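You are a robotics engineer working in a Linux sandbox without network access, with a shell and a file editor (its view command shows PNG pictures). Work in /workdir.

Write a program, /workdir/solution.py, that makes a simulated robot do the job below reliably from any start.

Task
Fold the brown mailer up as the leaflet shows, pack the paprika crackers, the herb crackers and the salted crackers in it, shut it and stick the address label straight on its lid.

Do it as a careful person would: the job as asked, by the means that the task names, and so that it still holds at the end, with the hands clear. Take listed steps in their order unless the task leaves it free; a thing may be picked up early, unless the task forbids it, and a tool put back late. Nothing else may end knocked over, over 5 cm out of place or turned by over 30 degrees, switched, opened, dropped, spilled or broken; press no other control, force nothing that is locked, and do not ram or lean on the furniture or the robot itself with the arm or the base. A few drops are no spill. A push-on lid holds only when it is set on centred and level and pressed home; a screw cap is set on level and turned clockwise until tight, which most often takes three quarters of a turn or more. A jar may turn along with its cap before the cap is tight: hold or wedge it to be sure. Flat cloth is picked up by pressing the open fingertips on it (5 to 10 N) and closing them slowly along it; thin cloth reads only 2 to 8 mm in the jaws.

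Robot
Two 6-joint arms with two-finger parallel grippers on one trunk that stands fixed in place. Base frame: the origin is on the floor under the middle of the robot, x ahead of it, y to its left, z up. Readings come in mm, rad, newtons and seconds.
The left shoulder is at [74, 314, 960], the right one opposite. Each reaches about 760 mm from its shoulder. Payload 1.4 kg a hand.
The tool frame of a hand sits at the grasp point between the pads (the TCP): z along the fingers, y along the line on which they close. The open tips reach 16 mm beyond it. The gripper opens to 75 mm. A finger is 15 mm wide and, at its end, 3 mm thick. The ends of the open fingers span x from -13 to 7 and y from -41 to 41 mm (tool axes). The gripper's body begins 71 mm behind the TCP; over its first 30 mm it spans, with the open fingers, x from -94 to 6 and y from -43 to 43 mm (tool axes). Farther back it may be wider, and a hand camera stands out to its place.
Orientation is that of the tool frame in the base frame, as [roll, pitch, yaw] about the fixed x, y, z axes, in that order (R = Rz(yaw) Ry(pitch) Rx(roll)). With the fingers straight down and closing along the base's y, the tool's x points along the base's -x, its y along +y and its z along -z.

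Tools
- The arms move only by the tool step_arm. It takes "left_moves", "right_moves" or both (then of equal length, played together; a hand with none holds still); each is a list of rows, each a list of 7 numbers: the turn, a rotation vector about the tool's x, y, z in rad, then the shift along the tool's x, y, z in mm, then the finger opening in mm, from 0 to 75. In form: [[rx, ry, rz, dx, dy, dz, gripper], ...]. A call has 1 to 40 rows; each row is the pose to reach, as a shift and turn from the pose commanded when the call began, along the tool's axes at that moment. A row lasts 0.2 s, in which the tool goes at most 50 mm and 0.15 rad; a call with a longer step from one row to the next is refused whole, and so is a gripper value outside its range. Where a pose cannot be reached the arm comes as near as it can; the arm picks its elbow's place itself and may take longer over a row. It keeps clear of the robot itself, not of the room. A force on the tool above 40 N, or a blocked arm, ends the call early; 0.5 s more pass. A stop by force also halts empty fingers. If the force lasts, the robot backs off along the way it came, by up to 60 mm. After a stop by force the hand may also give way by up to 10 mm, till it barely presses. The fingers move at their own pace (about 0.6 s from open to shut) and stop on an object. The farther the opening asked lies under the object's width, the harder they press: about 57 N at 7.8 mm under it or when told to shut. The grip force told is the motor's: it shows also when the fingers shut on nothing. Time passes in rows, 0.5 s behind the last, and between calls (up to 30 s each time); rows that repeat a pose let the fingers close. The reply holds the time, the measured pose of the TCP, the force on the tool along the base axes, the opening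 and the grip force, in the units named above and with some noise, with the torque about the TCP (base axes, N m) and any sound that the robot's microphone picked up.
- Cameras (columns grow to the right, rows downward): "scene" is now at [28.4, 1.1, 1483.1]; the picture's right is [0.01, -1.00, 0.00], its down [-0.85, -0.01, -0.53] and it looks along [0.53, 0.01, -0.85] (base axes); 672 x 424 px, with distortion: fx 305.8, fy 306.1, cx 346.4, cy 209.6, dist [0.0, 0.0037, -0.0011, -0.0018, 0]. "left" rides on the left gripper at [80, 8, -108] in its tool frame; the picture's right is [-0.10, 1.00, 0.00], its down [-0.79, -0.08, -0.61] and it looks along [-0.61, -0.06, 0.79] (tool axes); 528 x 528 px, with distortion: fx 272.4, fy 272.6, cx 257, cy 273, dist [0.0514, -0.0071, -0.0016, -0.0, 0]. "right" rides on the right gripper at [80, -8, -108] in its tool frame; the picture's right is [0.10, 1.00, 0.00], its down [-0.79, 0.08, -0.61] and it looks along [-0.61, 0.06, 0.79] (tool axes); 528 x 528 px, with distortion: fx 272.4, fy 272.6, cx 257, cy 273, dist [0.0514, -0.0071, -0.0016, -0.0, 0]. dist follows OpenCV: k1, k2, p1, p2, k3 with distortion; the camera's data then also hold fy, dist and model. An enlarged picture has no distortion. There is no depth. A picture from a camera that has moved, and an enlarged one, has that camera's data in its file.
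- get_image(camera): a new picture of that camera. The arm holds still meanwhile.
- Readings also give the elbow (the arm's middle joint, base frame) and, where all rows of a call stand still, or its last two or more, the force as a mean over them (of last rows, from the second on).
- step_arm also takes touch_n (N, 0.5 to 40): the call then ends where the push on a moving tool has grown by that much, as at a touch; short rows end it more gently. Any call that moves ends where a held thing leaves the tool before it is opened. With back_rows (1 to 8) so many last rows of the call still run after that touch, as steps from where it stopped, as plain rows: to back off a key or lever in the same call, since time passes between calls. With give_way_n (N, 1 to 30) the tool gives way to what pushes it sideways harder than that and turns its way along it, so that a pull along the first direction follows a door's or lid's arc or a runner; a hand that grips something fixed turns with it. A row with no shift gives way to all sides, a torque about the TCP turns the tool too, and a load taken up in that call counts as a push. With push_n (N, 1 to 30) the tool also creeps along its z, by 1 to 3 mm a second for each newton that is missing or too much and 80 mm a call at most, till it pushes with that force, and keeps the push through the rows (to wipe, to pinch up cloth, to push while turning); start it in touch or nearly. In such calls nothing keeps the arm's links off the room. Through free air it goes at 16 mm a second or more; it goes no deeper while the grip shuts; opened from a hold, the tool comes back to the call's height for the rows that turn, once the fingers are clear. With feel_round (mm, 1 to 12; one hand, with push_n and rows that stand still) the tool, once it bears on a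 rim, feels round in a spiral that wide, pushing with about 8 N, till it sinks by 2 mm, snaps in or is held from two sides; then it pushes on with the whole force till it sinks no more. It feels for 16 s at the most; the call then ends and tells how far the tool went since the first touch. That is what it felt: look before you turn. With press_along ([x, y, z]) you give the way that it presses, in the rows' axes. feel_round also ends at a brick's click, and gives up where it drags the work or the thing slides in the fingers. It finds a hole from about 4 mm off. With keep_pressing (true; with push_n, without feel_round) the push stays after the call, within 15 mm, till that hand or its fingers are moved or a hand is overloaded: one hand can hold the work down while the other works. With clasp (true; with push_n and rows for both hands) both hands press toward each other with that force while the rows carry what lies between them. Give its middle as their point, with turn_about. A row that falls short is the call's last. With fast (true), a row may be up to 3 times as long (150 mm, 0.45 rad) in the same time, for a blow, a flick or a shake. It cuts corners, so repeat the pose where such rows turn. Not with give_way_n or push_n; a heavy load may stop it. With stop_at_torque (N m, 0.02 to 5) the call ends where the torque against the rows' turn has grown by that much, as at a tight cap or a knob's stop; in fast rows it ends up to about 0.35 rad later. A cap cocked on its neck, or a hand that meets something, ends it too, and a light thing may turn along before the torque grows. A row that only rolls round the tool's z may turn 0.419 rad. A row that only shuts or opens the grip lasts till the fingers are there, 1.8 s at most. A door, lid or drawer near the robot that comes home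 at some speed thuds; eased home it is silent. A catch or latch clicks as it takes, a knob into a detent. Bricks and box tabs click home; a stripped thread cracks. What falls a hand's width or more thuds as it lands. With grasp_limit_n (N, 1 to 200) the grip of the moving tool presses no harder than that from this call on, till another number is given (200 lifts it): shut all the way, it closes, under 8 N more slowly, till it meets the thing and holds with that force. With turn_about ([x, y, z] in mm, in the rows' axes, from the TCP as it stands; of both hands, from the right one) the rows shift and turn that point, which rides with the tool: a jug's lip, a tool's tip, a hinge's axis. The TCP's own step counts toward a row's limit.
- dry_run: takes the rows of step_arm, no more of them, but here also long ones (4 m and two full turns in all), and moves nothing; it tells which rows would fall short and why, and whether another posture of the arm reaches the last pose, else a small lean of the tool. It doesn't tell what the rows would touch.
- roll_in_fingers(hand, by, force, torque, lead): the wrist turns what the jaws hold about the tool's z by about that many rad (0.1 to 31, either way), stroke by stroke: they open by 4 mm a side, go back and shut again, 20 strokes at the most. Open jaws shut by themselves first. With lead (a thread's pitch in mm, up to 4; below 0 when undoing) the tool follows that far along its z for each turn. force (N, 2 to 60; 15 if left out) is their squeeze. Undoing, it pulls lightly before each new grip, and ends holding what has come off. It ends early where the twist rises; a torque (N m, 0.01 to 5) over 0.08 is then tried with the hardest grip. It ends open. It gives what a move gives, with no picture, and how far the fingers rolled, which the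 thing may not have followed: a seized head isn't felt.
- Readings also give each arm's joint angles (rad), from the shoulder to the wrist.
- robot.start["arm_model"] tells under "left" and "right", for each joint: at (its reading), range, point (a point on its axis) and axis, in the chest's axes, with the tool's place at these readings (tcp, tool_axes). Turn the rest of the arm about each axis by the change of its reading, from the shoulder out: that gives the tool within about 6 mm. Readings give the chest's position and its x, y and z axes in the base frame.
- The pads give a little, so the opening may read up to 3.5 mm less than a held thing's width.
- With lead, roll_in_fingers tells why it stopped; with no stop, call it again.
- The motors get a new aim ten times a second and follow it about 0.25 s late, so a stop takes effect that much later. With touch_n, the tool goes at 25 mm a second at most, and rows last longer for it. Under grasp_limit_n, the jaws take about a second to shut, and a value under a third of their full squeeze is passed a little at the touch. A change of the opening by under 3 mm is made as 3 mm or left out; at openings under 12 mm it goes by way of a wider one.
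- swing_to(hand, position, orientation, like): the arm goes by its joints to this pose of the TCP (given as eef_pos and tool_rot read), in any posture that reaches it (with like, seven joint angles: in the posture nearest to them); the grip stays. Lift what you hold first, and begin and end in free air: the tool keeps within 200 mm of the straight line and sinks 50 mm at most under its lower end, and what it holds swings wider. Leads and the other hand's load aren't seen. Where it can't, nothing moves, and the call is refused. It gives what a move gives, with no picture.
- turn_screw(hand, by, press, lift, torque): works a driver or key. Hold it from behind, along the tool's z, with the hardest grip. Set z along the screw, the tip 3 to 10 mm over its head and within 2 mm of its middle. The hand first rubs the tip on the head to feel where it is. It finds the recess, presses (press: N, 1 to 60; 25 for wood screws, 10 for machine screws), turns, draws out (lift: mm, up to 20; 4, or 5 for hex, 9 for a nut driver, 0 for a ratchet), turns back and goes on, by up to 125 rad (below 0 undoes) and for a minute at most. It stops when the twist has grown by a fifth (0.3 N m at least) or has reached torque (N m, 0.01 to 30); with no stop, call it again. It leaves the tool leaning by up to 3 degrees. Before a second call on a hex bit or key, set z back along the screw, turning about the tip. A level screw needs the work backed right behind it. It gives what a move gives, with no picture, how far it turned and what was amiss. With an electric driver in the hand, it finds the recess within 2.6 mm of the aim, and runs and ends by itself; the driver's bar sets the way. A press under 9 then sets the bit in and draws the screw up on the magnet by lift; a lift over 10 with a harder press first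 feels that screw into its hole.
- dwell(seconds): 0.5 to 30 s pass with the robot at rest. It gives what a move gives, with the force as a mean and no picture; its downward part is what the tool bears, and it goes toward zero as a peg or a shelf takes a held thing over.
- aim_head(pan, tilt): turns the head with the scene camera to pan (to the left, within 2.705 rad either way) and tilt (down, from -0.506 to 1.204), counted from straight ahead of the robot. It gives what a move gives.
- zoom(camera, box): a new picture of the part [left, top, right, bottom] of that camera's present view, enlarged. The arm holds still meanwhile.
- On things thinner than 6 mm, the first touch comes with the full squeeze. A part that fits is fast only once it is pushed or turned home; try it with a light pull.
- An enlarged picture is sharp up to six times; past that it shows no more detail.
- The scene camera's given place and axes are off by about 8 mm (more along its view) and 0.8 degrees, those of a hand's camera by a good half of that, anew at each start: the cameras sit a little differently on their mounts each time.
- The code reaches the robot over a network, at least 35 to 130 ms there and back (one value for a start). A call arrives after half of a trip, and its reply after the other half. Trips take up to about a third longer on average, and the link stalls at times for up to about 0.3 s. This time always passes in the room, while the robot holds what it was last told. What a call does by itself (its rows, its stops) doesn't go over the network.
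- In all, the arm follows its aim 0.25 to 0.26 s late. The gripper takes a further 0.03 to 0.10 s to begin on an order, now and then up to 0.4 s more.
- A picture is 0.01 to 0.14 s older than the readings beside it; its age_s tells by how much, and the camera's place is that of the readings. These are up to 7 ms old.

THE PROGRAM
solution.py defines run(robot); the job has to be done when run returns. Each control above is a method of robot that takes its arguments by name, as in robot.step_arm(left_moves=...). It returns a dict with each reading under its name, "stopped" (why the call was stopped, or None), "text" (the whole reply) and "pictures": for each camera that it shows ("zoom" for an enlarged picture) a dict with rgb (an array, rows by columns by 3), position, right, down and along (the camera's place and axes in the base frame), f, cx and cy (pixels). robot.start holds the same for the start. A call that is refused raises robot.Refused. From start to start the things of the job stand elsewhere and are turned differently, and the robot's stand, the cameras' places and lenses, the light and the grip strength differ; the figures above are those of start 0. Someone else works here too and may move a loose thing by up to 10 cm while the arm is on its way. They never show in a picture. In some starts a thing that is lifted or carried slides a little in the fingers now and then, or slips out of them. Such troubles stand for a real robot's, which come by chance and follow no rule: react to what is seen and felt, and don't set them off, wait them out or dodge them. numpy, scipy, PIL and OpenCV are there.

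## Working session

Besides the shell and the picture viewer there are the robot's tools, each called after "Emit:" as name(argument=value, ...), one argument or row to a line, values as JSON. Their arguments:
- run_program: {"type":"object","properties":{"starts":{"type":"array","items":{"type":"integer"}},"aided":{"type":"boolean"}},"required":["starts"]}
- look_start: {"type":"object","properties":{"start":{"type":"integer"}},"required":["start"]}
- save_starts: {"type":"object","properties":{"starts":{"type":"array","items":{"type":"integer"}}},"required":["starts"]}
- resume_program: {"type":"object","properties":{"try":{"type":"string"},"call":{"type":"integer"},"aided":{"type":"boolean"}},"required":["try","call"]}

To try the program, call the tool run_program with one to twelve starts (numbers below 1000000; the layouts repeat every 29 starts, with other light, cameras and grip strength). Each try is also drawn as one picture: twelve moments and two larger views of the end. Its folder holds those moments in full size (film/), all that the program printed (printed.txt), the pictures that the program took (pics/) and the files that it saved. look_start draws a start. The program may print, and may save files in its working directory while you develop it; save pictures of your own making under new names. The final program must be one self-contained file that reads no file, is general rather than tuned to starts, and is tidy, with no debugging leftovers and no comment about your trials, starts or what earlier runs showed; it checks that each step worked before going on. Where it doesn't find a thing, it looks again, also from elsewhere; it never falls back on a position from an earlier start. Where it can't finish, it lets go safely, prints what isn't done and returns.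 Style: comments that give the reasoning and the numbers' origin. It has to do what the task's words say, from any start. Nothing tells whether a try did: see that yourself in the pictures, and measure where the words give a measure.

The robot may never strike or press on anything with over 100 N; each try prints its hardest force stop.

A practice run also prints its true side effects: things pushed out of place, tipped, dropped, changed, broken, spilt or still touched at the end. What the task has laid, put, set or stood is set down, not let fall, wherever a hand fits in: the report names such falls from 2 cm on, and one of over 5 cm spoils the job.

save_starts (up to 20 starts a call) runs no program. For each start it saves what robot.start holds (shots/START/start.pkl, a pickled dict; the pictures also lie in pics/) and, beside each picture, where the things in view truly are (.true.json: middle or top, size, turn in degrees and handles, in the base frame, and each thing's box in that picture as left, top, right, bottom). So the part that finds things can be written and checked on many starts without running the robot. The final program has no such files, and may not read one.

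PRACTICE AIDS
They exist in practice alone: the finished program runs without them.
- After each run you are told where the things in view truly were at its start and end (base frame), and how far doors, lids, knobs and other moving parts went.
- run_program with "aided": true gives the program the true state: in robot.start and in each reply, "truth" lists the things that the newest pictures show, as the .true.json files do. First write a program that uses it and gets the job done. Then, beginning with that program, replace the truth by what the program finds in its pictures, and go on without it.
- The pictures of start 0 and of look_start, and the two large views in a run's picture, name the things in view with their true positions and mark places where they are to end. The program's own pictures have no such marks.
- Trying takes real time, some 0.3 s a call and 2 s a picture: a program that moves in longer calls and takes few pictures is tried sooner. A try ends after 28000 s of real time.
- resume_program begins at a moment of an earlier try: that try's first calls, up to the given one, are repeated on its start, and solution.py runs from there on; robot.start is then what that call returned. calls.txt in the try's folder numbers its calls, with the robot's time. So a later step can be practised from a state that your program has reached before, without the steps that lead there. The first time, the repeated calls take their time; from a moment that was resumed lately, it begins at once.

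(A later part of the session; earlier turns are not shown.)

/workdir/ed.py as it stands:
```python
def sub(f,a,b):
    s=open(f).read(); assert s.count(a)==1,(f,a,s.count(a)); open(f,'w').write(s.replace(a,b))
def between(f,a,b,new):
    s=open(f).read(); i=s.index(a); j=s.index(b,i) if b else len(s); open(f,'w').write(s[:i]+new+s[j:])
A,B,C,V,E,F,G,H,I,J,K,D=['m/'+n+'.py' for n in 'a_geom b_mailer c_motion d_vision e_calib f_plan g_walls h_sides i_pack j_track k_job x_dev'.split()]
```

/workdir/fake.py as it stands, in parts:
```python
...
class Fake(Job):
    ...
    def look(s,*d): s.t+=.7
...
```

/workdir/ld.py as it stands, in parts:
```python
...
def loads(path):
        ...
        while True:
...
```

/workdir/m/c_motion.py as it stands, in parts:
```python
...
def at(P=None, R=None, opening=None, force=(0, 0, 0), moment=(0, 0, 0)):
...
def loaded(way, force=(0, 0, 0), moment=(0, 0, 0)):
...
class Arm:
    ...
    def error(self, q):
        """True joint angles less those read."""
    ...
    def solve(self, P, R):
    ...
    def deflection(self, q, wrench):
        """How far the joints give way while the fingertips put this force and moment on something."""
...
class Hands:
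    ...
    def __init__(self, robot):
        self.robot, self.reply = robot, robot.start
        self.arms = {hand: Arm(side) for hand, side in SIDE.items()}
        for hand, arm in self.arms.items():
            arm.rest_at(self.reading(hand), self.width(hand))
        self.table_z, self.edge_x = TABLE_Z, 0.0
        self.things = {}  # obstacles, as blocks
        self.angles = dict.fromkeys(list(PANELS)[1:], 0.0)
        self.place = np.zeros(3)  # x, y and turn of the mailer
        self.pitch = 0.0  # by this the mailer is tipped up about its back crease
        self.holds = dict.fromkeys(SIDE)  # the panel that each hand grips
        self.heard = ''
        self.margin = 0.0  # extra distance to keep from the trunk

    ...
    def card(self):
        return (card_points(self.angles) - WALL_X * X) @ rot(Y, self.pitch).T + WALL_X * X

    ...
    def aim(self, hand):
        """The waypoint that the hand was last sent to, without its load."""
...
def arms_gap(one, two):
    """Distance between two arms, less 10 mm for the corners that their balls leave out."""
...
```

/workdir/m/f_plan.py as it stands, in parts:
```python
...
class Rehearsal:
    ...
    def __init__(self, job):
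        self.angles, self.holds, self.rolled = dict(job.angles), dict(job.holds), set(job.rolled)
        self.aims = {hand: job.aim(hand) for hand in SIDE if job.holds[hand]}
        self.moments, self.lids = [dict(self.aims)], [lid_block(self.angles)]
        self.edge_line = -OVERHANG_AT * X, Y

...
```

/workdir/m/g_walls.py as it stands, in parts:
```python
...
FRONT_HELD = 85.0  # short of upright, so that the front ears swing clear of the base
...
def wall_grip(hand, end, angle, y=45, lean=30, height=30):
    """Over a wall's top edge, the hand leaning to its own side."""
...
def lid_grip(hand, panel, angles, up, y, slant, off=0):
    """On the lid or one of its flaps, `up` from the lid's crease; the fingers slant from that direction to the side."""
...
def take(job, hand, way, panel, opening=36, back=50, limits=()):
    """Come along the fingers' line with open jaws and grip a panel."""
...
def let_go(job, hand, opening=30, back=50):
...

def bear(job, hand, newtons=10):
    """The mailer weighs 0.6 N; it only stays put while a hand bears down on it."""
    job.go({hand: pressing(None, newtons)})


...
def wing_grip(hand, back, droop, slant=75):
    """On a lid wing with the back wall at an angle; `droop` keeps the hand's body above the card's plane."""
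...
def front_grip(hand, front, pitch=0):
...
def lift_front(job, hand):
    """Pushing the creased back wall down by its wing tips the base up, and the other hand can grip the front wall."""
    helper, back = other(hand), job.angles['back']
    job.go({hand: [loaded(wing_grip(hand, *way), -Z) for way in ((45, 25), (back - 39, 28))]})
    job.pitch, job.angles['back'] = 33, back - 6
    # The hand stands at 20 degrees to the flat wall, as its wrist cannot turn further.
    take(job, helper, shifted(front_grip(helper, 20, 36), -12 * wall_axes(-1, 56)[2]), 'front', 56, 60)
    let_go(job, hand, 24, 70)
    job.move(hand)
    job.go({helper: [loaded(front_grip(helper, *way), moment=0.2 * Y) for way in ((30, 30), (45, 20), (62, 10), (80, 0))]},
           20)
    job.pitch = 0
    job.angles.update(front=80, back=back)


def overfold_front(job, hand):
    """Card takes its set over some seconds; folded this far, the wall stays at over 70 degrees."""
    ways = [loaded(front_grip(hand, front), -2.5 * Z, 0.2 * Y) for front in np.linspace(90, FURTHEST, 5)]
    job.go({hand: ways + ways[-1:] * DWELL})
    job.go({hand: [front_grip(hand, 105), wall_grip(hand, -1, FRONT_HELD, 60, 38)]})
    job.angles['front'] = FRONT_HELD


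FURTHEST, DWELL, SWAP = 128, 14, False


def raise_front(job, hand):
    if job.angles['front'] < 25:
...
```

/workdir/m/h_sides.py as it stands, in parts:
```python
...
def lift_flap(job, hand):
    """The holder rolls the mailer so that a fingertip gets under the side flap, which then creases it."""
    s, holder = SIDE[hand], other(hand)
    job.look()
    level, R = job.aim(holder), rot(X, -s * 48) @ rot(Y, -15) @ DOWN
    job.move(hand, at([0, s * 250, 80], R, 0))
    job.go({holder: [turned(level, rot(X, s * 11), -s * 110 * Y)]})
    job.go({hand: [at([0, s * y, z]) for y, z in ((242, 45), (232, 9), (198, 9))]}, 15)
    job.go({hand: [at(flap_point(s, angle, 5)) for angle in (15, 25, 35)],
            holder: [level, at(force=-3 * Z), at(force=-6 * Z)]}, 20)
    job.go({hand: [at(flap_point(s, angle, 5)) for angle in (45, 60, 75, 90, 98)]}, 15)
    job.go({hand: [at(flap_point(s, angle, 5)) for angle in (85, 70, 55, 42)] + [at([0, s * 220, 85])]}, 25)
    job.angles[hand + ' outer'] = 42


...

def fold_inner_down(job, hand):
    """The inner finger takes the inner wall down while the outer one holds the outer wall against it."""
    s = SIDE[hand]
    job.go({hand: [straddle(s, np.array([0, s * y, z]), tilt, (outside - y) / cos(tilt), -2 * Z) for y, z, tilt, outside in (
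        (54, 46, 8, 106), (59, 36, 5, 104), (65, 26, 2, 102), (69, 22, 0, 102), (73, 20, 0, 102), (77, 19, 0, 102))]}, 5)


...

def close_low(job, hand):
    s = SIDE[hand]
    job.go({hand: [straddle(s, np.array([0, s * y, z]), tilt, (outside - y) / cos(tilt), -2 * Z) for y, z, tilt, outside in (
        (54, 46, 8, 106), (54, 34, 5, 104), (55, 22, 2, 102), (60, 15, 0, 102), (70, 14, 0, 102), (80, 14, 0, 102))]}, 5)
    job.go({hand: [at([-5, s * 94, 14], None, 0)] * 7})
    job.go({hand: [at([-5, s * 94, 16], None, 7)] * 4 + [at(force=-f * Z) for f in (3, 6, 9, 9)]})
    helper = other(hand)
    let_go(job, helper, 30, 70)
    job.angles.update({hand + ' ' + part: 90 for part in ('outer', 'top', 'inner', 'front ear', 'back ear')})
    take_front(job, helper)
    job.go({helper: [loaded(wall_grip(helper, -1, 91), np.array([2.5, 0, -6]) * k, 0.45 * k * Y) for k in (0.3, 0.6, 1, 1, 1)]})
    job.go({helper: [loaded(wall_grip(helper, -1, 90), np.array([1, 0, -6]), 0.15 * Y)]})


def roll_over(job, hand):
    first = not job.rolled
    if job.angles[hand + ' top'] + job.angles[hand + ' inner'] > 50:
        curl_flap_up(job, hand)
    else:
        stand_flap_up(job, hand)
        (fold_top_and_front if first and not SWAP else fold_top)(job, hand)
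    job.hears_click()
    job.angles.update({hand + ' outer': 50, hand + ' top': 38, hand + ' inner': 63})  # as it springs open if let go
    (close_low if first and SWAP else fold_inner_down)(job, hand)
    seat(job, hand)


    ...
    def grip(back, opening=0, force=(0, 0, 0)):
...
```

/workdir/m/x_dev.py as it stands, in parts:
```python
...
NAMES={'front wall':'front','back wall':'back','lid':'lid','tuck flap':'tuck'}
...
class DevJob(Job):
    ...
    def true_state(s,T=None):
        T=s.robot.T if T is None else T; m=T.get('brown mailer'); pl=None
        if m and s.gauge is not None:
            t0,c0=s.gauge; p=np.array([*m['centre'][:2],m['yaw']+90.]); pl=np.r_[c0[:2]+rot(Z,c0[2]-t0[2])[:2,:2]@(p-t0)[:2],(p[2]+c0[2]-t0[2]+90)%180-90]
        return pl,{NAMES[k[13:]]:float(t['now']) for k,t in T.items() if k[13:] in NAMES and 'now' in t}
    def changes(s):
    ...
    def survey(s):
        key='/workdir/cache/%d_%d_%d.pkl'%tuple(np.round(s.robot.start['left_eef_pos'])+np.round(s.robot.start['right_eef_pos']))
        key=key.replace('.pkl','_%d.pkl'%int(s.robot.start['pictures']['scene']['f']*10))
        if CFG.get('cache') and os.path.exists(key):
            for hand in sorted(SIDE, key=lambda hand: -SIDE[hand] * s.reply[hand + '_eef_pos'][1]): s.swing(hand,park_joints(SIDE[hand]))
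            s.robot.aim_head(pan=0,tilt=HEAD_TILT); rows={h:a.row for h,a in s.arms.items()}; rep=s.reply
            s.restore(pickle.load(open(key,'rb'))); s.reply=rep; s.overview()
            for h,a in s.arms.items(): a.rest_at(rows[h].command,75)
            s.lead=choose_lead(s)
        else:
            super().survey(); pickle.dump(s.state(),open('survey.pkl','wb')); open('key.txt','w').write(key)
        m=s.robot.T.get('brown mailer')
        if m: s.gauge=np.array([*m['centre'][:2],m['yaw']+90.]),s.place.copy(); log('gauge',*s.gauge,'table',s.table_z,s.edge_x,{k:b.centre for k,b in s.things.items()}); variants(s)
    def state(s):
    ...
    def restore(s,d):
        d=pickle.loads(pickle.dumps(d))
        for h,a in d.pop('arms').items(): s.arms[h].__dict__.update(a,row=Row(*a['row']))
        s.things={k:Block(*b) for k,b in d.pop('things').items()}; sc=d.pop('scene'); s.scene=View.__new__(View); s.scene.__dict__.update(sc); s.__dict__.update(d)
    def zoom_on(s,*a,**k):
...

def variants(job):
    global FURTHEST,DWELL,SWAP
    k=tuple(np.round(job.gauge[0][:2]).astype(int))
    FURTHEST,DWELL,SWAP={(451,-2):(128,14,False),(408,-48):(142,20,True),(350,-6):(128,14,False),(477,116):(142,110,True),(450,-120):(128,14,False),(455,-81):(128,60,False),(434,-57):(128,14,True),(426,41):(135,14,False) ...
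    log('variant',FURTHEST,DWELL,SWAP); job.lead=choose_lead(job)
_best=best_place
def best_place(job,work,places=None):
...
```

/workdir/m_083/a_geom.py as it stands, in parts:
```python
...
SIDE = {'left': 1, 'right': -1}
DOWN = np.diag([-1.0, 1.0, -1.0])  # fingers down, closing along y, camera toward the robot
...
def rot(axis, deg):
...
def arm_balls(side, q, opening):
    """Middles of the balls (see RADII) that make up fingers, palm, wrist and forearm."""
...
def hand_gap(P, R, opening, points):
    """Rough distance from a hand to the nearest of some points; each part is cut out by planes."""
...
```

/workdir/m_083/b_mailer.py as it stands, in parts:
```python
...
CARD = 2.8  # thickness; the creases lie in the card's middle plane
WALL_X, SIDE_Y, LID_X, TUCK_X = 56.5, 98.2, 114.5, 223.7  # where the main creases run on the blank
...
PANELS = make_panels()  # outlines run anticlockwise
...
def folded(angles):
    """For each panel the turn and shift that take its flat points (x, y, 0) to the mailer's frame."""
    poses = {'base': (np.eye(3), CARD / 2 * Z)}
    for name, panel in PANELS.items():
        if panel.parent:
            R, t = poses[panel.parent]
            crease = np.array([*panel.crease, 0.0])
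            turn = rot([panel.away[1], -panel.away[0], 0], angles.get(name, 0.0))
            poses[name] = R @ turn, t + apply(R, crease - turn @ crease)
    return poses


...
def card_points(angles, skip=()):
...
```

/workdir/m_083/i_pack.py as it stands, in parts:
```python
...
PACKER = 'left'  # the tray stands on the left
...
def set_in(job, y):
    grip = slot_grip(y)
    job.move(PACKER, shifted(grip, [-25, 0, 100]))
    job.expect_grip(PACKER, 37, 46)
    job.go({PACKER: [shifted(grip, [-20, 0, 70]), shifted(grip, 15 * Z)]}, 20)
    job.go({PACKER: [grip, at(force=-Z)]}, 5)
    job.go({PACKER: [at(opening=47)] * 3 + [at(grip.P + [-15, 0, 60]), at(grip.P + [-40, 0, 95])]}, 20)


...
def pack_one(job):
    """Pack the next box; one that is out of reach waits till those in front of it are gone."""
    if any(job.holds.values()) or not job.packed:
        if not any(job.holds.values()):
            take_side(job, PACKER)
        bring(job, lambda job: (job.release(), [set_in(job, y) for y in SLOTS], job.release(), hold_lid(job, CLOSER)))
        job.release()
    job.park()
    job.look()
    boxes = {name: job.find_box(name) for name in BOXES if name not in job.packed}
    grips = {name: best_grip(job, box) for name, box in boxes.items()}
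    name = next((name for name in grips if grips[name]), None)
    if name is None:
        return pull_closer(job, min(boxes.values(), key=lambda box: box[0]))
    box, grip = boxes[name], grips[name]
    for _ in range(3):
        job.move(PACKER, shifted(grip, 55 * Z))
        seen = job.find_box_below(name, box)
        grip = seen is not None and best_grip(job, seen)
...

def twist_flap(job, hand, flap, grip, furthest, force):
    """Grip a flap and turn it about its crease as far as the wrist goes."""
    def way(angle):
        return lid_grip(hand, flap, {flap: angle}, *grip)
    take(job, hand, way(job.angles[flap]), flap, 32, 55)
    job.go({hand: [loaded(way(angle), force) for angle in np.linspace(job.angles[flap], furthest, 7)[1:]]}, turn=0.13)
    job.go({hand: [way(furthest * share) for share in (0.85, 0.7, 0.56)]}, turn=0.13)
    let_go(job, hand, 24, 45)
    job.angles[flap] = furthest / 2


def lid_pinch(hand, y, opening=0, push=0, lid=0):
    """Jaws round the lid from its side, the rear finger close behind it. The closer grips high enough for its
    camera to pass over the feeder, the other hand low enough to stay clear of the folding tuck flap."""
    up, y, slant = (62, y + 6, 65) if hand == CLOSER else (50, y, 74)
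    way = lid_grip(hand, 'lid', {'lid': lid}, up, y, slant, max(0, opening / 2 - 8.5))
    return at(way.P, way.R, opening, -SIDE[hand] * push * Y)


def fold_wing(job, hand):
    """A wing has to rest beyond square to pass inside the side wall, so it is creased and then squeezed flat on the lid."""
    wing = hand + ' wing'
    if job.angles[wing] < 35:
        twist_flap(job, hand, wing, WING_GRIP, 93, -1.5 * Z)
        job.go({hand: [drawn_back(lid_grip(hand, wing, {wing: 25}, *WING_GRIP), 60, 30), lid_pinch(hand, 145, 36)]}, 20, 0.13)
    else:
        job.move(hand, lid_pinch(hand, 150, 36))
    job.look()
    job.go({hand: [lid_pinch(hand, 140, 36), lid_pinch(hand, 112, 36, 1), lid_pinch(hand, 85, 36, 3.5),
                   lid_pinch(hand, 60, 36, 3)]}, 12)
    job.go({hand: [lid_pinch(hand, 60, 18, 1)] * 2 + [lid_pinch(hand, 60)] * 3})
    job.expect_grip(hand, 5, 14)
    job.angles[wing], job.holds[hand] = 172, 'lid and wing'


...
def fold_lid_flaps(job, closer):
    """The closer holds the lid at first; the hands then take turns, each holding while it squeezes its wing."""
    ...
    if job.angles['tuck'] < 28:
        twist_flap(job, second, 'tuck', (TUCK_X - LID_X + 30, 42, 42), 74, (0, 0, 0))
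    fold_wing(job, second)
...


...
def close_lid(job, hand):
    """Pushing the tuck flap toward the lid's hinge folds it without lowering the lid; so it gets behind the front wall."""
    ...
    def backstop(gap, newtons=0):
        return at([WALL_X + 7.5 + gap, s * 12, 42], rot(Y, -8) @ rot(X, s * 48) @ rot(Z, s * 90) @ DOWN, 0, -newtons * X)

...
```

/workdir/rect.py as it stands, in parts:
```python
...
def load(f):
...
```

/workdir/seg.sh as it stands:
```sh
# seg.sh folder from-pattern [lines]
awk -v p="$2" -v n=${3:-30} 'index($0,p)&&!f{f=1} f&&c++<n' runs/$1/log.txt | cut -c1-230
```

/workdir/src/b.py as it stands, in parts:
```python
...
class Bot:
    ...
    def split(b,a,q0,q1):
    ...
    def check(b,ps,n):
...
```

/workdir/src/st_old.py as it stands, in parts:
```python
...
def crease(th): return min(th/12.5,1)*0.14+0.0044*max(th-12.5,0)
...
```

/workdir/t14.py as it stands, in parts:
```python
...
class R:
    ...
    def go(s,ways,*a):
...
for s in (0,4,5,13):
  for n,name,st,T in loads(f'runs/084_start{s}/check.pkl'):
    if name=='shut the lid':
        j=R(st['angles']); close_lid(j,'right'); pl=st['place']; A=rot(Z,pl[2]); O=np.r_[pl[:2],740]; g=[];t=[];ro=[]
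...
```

View /workdir/pics/a.png

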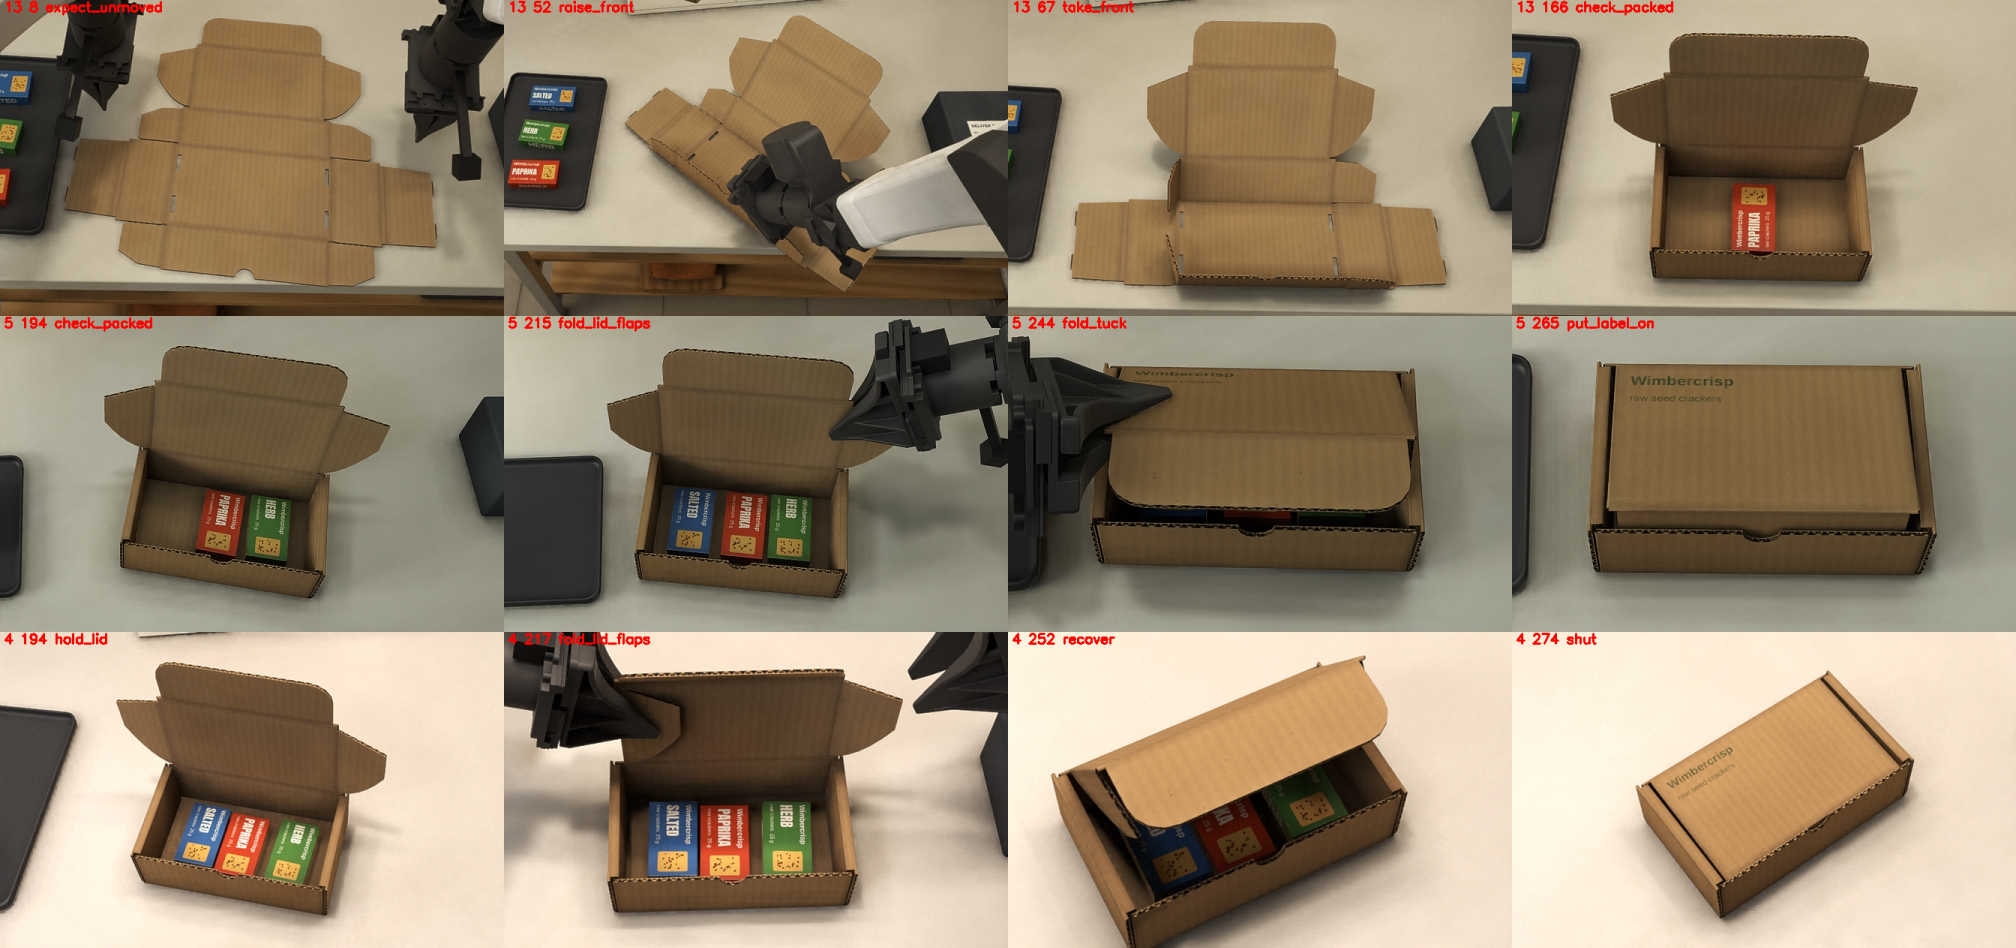

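```bash
cd /workdir; for s in 0 5 13; do bash seg.sh 084_start$s "===== shut" 60 | grep -v "move x\|LOOK" | sed 's/papri.*//;s/herb(.*//' | cut -c1-170 | grep "L=\|T=\|addre"; echo; done; python3 - <<'E'
from ld import *
for s in (0,4,5,13):
    r=[r for r in loads(f'runs/084_start{s}/data.pkl')][-1]; print(s,{k:round(v) for k,v in r['true'][1].items()})
E
tail -c 1500 runs/084_start5/printed.txt
```

```text
258 538s shut/close_lid x11 R(-38,-12,113) e(-2,-2,-4) F(1,1,1) w56.8 L=55 T=59  
261 547s shut/close_lid x13 R(-29,-17,84) e(0,0,0) F(0,0,0) w34.8 L(69,-13,44) e(0,0,0) F(-1,0,0) w0.0 L=64 T=115 off(-1,0,2) tilt 0  STOP stopped in row 13 (right hand):
263 550s shut/close_lid x11 R(-65,-12,47) e(8,-1,8) F(-2,-2,12) w75.0 L(79,-12,42) e(-4,0,-3) F(-1,1,0) w0.0 L=79 T=97 off(-5,0,1) tilt 0 
276 569s put_label_on/peel_label x8 R(-9,-325,75) e(2,-2,5) F(-2,-1,3) w0.2 addre(18,-326,81|84,0)  
277 571s put_label_on/peel_label x7 R(-14,-325,105) e(0,1,1) F(0,0,-2) w0.2 addre(9,-322,93|84,28)  
278 572s put_label_on/peel_label x4 R(-14,-325,165) e(-1,1,1) F(1,1,-1) w0.2 addre(6,-322,150|84,34)  
280 577s put_label_on/stick_label x5 R(-15,-20,97) e(-1,-1,-4) F(-1,0,0) w0.2 addre(5,-17,82|-89,28)  
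281 579s put_label_on/stick_label x9 R(-22,-20,67) e(4,0,10) F(-1,0,5) w0.2 off(4,2,0) tilt 0 salte(0,54,11|-1,0) addre(3,-20,73|-90,10)  
285 589s put_label_on/stick_label x12 R(-58,-20,73) e(-1,0,1) F(1,0,-2) w8.4 addre(1,-21,70|-90,9)  
291 607s put_label_on/press_label x11 L(2,-20,73) e(0,2,-6) F(0,0,-1) w0.0 L=91 T=88 off(2,1,0) tilt 0 addre(0,-20,59|89,2)  

256 545s shut/close_lid x11 R(-38,-12,114) e(-2,-2,-3) F(0,0,1) w57.3 L=55 T=55  
259 553s shut/close_lid x13 R(-33,-12,78) e(3,-4,3) F(-5,-1,6) w36.3 L(64,-12,42) e(-2,0,2) F(3,1,1) w0.0 L=65 T=115 off(-2,0,1) tilt 0 
260 556s shut/close_lid x11 R(-65,-12,47) e(8,-5,8) F(-2,-1,14) w75.0 L(79,-12,42) e(0,1,-1) F(-2,0,0) w0.0 L=80 T=97 off(-7,-1,0) tilt 0 
271 572s put_label_on/peel_label x8 R(14,-415,75) e(4,-4,5) F(0,0,1) w0.3 addre(41,-415,82|-89,0)  
272 574s put_label_on/peel_label x7 R(9,-415,105) e(-1,0,-1) F(1,0,0) w0.3 addre(29,-409,94|-89,28)  
273 575s put_label_on/peel_label x4 R(9,-415,165) e(1,0,2) F(0,0,0) w0.3 addre(28,-410,153|-89,34)  
275 583s put_label_on/stick_label x5 R(-15,-20,97) e(-1,-2,-3) F(0,0,2) w0.3 addre(3,-16,83|-86,27)  
279 592s put_label_on/stick_label x8 L(23,-6,61) e(6,-1,3) F(1,1,9) w0.0 L=84 addre(1,-18,71|-87,5)  
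280 596s put_label_on/stick_label x12 R(-58,-20,73) e(1,0,4) F(-1,0,0) w8.7 L=91 T=88 off(-1,2,0) tilt 0 

248 540s shut/close_lid x11 R(-38,-12,115) e(-2,-2,-3) F(1,1,2) w57.4 L=56 T=54 
251 548s shut/close_lid x14 R(-33,-12,78) e(3,-4,4) F(-3,-1,5) w36.0 L(64,-12,42) e(-1,-1,3) F(4,1,1) w0.0 L=66 T=115 off(-2,-1,2) tilt 0 
252 551s shut/close_lid x11 R(-65,-12,47) e(-1,-6,-4) F(-1,-1,10) w74.9 L(79,-12,42) e(0,0,-1) F(-1,0,0) w0.0 L=91 T=88 off(-13,-3,0) tilt 0 
263 567s put_label_on/peel_label x8 R(20,-475,75) e(3,-1,4) F(-1,2,3) w0.3 addre(48,-476,82|87,0)  
264 569s put_label_on/peel_label x7 R(15,-475,105) e(-1,1,-1) F(0,0,0) w0.3 addre(37,-472,94|87,28)  
265 570s put_label_on/peel_label x4 R(15,-475,165) e(0,1,2) F(0,1,0) w0.3 addre(36,-473,153|87,34)  
267 576s put_label_on/stick_label x5 R(-15,-20,97) e(-1,-2,-3) F(0,0,0) w0.3 addre(3,-21,82|-88,32)  
268 578s put_label_on/stick_label x9 R(-22,-20,67) e(-1,-3,-2) F(0,0,1) w0.3 addre(1,-22,66|-87,2)  
272 588s put_label_on/stick_label x12 R(-58,-20,73) e(-1,1,3) F(1,0,0) w8.6 addre(0,-22,59|-88,1)  

0 {'front': 89, 'right front ear': 90, 'left front ear': 90, 'right outer': 90, 'right top': 92, 'right inner': 87, 'left outer': 90, 'left top': 92, 'back': 91, 'left inner': 87, 'left back ear': 90, 'left wing': 104, 'lid': 80, 'right back ear': 90, 'right wing': 90, 'tuck': 98}
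4 {'left inner': 87, 'left front ear': 90, 'left top': 92, 'left outer': 90, 'right inner': 88, 'left back ear': 90, 'front': 89, 'right top': 92, 'left wing': 103, 'back': 91, 'lid': 92, 'right back ear': 90, 'right outer': 90, 'right wing': 90, 'right front ear': 90, 'tuck': 88}
5 {'right front ear': 90, 'front': 89, 'right outer': 90, 'right top': 91, 'right inner': 88, 'left front ear': 90, 'right back ear': 90, 'back': 91, 'left outer': 90, 'left top': 80, 'right wing': 90, 'left back ear': 90, 'left inner': 99, 'left wing': 104, 'lid': 80, 'tuck': 98}
13 {'right front ear': 90, 'right outer': 90, 'right top': 92, 'front': 89, 'right inner': 87, 'right back ear': 90, 'back': 91, 'left front ear': 90, 'left outer': 90, 'right wing': 90, 'left inner': 87, 'left back ear': 90, 'left top': 93, 'left wing': 103, 'lid': 91, 'tuck': 88}
raise the front wall: the right hand has not got what it should hold
left: [] t 623 wall 2028
```

```bash
cd /workdir; cp -r m m_084; python3 - <<'E'
from ed import *
# pitch becomes the base's own angle
sub(B,'''    poses = {'base': (np.eye(3), CARD / 2 * Z)}
''','''    tipped = rot(Y, angles.get('base', 0.0))  # the base's own angle tips it up about the back crease
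    poses = {'base': (tipped, np.array([WALL_X, 0, CARD / 2]) - WALL_X * tipped[..., 0])}
''')
sub(C,"dict.fromkeys(list(PANELS)[1:], 0.0)","dict.fromkeys(PANELS, 0.0)")
sub(C,"        self.pitch = 0.0  # by this the mailer is tipped up about its back crease\n","")
sub(C,"        return (card_points(self.angles) - WALL_X * X) @ rot(Y, self.pitch).T + WALL_X * X","        return card_points(self.angles)")
sub(G,'''    job.go({hand: [loaded(wing_grip(hand, *way), -Z) for way in ((45, 25), (back - 39, 28))]})
    job.pitch, job.angles['back'] = 33, back - 6
''','''    job.go({hand: [loaded(wing_grip(hand, *way), -Z) for way in ((back - 15, 25), (back - 41, 28))]})
    job.angles.update({'base': 35, 'back': back - 6, hand + ' wing': 28})
    job.look('base')
''')
sub(G,"front_grip(helper, 20, 36), -12","front_grip(helper, 20, job.angles['base']), -12")
sub(G,'''    job.pitch = 0
    job.angles.update(front=80, back=back)
''','''    job.angles.update({'base': 0, 'front': 80, 'back': back - 6, hand + ' wing': 12})
''')
sub(G,"np.linspace(90, FURTHEST, 5)","np.linspace(90, 130, 5)")
sub(G,"ways[-1:] * DWELL","ways[-1:] * 14")
sub(G,"FURTHEST, DWELL, SWAP = 128, 14, False\n\n\n","")
sub(K,"        self.pitch = 0\n","        self.angles['base'] = 0\n")
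between(H,"def close_low(","def roll_over(","")
sub(H,"(fold_top_and_front if first and not SWAP else fold_top)(job, hand)","(fold_top if job.rolled else fold_top_and_front)(job, hand)")
sub(H,"(close_low if first and SWAP else fold_inner_down)(job, hand)","fold_inner_down(job, hand)")
sub(H,'''    first = not job.rolled
''','''    if hand == job.lead:
        # The wing by which the blank was lifted stands forward, in the side flap's way, till it is bent back.
        twist_flap(job, hand, hand + ' wing', (62, 112, 50), -24, back=job.angles['back'])
''')
sub(F,"        self.aims = {hand: job.aim","        self.lead = job.lead\n        self.aims = {hand: job.aim")
between(I,"def twist_flap(","def lid_pinch(","")
sub(I,"WING_GRIP, 93, -1.5 * Z)","WING_GRIP, 93, -1.5 * Z)")
sub(I,"(TUCK_X - LID_X + 30, 42, 42), 74, (0, 0, 0))","(TUCK_X - LID_X + 30, 42, 42), 74)")
sub(G,"def bear(job",'''def twist_flap(job, hand, flap, grip, furthest, force=(0, 0, 0), back=90):
    """Grip a flap of the upright lid (at up, y and slant, as for lid_grip) and turn it about its crease."""
    def way(angle):
        return lid_grip(hand, flap, {'back': back, flap: angle}, *grip)
    take(job, hand, way(job.angles[flap]), flap, 34, 55)
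    job.go({hand: [loaded(way(angle), force) for angle in np.linspace(job.angles[flap], furthest, 7)[1:]]}, turn=0.13)
    job.go({hand: [way(furthest * share) for share in (0.85, 0.7, 0.56)]}, turn=0.13)
    let_go(job, hand, 24, 45)
    job.angles[flap] = max(furthest / 2, -5)


def bear(job''')
# flap lift with the front wall leaning out
sub(H,'''    job.look()
    level, R = job.aim(holder), rot(X, -s * 48) @ rot(Y, -15) @ DOWN
''','''    level, R = wall_grip(holder, -1, 78), rot(X, -s * 48) @ rot(Y, -15) @ DOWN
    job.go({holder: [level]})  # leaning out, the wall lifts its ear, which would else wedge the flap down
    job.angles['front'] = 78
    job.look()
''')
sub(H,'''    job.angles[hand + ' outer'] = 42
''','''    job.go({holder: [wall_grip(holder, -1, FRONT_HELD)]})
    job.angles.update({hand + ' outer': 38, 'front': FRONT_HELD})
''')
sub(I,'''    job.go({PACKER: [at(opening=47)] * 3 + [at(grip.P + [-15, 0, 60]), at(grip.P + [-40, 0, 95])]}, 20)
''','''    # The left wing will lean in by 14 degrees, so the open jaws nudge the left box out of its way.
    P = grip.P - 9 * Y * (y > 0)
    job.go({PACKER: [at(opening=47)] * 3 + [at(P)] * 2 + [at(P + [-15, 0, 60]), at(P + [-40, 0, 95])]}, 20)
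''')
between(D,"def variants(job):","_best=best_place","")
sub(D,"; variants(s)","")
sub(D,"s.__dict__.update(d)","s.__dict__.update(d); s.angles={'base':0,**s.angles}")
sub(D,"return pl,{NAMES","return pl,{'base':float(m['tilt']) if m and m['tilt']>12 else 0.}|{NAMES")
E
grep -n "SW\b\|SWAP" fake.py m/*.py; sed -n 60,100p fake.py
cat > t14b.py <<'E'
exec(open('t14.py').read().split('for s in')[0])
src=open('m/i_pack.py').read()
for tilt,yy,lean in ((48,12,8),(56,12,8),(60,12,8),(56,12,0),(56,6,8),(56,12,16)):
  exec(src.replace('s * 12, 42], rot(Y, -8) @ rot(X, s * 48)',f's * {yy}, 42], rot(Y, {-lean}) @ rot(X, s * {tilt})')); o=[]
  for s in (0,4,5,13):
   for n,name,st,T in loads(f'runs/084_start{s}/check.pkl'):
    if name=='shut the lid':
        j=R(st['angles']); close_lid(j,'right'); pl=st['place']; A=rot(Z,pl[2]); O=np.r_[pl[:2],740]; g=[];t=[];ro=[]
        for m in j.m:
            if len(m)<2: continue
            B={}
            for h,w in m.items():
                a=Arm(SIDE[h]); a.__dict__.update({k:v for k,v in st['arms'][h].items() if k!='row'})
                q,room=a.solve(O+A@w.P,A@w.R); c=q+a.deflection(q,(w.load.reshape(2,3)@A.T).ravel())-a.error(q); B[h]=arm_balls(SIDE[h],c,w.opening)
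                if h=='left': ro.append(np.degrees(room)); t.append(hand_gap(w.P,w.R,0,card_points(dict(st['angles'],lid=55,tuck=60)))); 
            g.append(int(arms_gap(B['left'],B['right'])))
        o.append((min(g),int(min(ro)),int(t[2]))); break
  print(tilt,yy,lean,o)
E
python3 t14b.py
```

```text
fake.py:74:if os.environ.get("SW"): SWAP=True; FURTHEST=142
            if room[i]<.2: o.append('%s:j%s=%.2f@%d/%d'%(h[0],m.argmin() if m.min()<=room[i]+1e-6 else 'E',room[i],idx[i],len(r.moments)))
            B=job.arms[h].balls(q,[w.opening for w in W]); BB[h]=dict(zip(idx,B))
            for k,bl in dict(job.things,trunk=TRUNK).items():
                g=(block_gap(B,bl)-RADII).min(1)
                if g.min()<14: o.append('%s:%s=%d@%d'%(h[0],k,g.min(),idx[g.argmin()]))
        if len(BB)==2:
            g={i:arms_gap(BB['left'][i],BB['right'][i]) for i in BB['left'] if i in BB['right']}
            if g and min(g.values())<5: o.append('arms=%d@%d'%(min(g.values()),min(g,key=g.get)))
        for ang in (job.angles,r.angles):
          for k,bl in job.things.items():
            g=block_gap(card_points(ang)@A.T+O,bl).min()
            if g<10: o.append('card:%s=%d'%(k,g))
        job.out.append('[%d %s]'%(x[1],' '.join(dict.fromkeys(o))))
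    return x
if os.environ.get("SW"): SWAP=True; FURTHEST=142
for k in (range(15) if len(sys.argv)<2 else map(int,sys.argv[1:])):
    j=Fake(R0(k)); j.setup(k); print('== layout',k,BL[k],'edge',EDGE[k],'label',LAB[k]); c0=time.process_time()
    for it in range(int(os.environ.get("N",22))):
        if j.progress>=len(j.steps()): break
        name,work,_=j.steps()[j.progress]; j.worst={}; j.out=[]; t=j.t; c=time.process_time(); work(j); j.progress+=bool(j.steps()[j.progress][2])
        if j.out or j.worst: print('  %-12s %3ds+%2d'%(' '.join(w[:5] for w in name.split() if w!='the')[:16],j.t-t,time.process_time()-c),*j.out,*['%s=%d'%x for x in j.worst.items()])
    print('  total %d s + cpu %d'%(j.t,time.process_time()-c0))
48 12 8 [(-1, 49, -3), (-8, 51, -3), (0, 51, -3), (4, 51, -3)]
56 12 8 [(11, 46, -4), (7, 44, -4), (13, 43, -4), (11, 43, -4)]
60 12 8 [(20, 42, -4), (15, 40, -4), (16, 40, -4), (14, 39, -4)]
56 12 0 [(17, 42, -1), (13, 40, -1), (21, 40, -1), (21, 39, -1)]
56 6 8 [(17, 45, -3), (12, 44, -3), (14, 43, -3), (13, 43, -3)]
56 12 16 [(13, 49, -4), (7, 48, -4), (11, 47, -4), (11, 47, -4)]
```

```bash
cd /workdir; python3 - <<'E'
from ed import *
sub(I,"rot(X, s * 48) @ rot(Z, s * 90) @ DOWN, 0, -newtons * X)","rot(X, s * 58) @ rot(Z, s * 90) @ DOWN, 0, -newtons * X)")
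sub('fake.py','if os.environ.get("SW"): SWAP=True; FURTHEST=142\n','')
E
(OMP_NUM_THREADS=1 timeout 1500 python3 fake.py > f1.txt 2>&1 &) ; cat m/e_calib.py | head -80
```

```text
# ------------------------------------------------------------------ calibration

RIM, RIM_NORMAL = edge_points(BLANK, 6)


LEANS = leaning(*np.array([(toward, tilt, spin) for tilt in (0, 20, 35, 45, 55)
                           for toward in (range(-180, 180, 20) if tilt else [0])
                           for spin in range(-180, 180, 20)], float).T)


def viewpoints(hands, hand, view, mount, count):
    """Postures, as unlike each other as can be, from which the hand's camera sees much of the blank."""
    side = SIDE[hand]
    spots = np.array([(x, y, z) for x in (-40, 40, 120) for y in (-90, 0, 90) for z in (75, 125)], float)
    P = np.repeat(spots @ hands.axes.T + hands.origin, len(LEANS[::7]), 0)
    R = np.tile(LEANS[::7], (len(spots), 1, 1))
    q, room = inverse(side, P, R)
    q, P, R = q[room > 0.25], P[room > 0.25], R[room > 0.25]
    eye = P + R @ mount[0]
    pixels = view.project(RIM[::3] @ hands.axes.T + hands.origin, eye[:, None], R @ mount[1])
    seen = (view.sees(pixels) & (pixels[..., 1] < 0.7 * view.size[1])).mean(1)  # the fingers fill the lower part
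    q = q[(seen > 0.45) & (eye[:, 2] > hands.table_z + 140)]
    q = q[hands.clearance(hand, q, 75, card_points({})[::6]) > 40]  # 40 mm: the arm is not calibrated yet
    if len(q) < count:
        raise Trouble('the blank cannot be viewed from enough sides')
    weight = np.array([2, 2, 2, 1.5, 1.5, 1])  # the big joints have less range to show themselves in
    chosen = [np.argmax(norm((q - q.mean(0)) * weight))]
    while len(chosen) < count:
        chosen.append(np.argmax(norm((q[:, None] - q[chosen]) * weight).min(1)))
    tour = [hands.arms[hand].row.q]
    while chosen:
        tour.append(q[chosen.pop(np.argmin(np.abs(q[chosen] - tour[-1]).max(1)))])
    return tour[1:]


def camera_mount(reply, hand):
    """Place and axes of a hand's camera from the fingertips, as the robot states them."""
    view = View(reply['pictures'][hand])
    R = Rotation.from_euler('xyz', reply[hand + '_tool_rot']).as_matrix()
    return R.T @ (view.P - reply[hand + '_eef_pos']) - TIP * Z, R.T @ view.R


# A camera pose found from the blank, in the blank's frame, with its covariance.
Fix = namedtuple('Fix', 'P R covariance')


def fit_to_blank(view, P, R, reaches):
    """Move a camera (P, R in the blank's frame) till the outline lies on the card's edge; None if it won't."""
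    logs = view.logs()
    brown, light = logs[..., 0] - logs[..., 2], logs.mean(-1)
    top, start = RIM + CARD * Z, (P, R)
    for reach in reaches:
        pixels = view.project(top, P, R)
        along = unit(view.project(top + np.cross(Z, RIM_NORMAL), P, R) - pixels + 1e-9)
        out = along[:, ::-1] * [-1, 1]
        steps = np.arange(-reach - 3, reach + 3.01, 0.5)
        line = pixels[:, None] + steps[:, None] * out[:, None]
        B, L = sample(brown, line), sample(light, line)
        # The edge is where brown ends and something no darker begins; that leaves out the fingers.
        plausible = (L[:, :-8] > np.log(50)) & (L[:, 8:] > L[:, :-8] - 0.1)
        score = np.where(plausible, B[:, :-8] - B[:, 8:], 0) * np.exp(-0.5 * (steps[4:-4] / reach / 1.2) ** 2)
        found = (score.max(1) > 0.17) & ((top - P) @ R[:, 2] > 20)
        # Where the card's cut side faces the camera, the sharp edge is its foot on the table.
        facing = ((P - top) * RIM_NORMAL).sum(1) > 0
        slope = np.nan_to_num(np.where(facing[:, None], np.gradient(np.exp(L), axis=1), -np.gradient(B, axis=1)))
        weights = np.maximum(slope, 0) ** 2 * (np.abs(steps - steps[4:-4][score.argmax(1), None]) <= 2.6)
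        found &= weights.sum(1) > 1e-6
        if found.sum() < 40:
            return None
        edge = (pixels + out * ((weights * steps).sum(1) / (weights.sum(1) + 1e-9))[:, None])[found]
        points, out = np.where(facing[:, None], RIM, top)[found], out[found]

        def misses(x):
            eye, axes = P + x[:, :3], exp_rot(x[:, 3:] / 200) @ R  # turns count as mm at 200 mm
            return np.c_[((view.project(points, eye[:, None], axes) - edge) * out).sum(-1), (eye - start[0]) / 30,
                         log_rot(axes @ start[1].T) / 0.14]
        step, left, normal = newton_step(misses, 6, max(0.6, reach / 4))
        P, R = P + step[:3], exp_rot(step[3:] / 200) @ R
    if np.mean(np.abs(left[:-6]) < 1.2) < 0.85:
        return None
```

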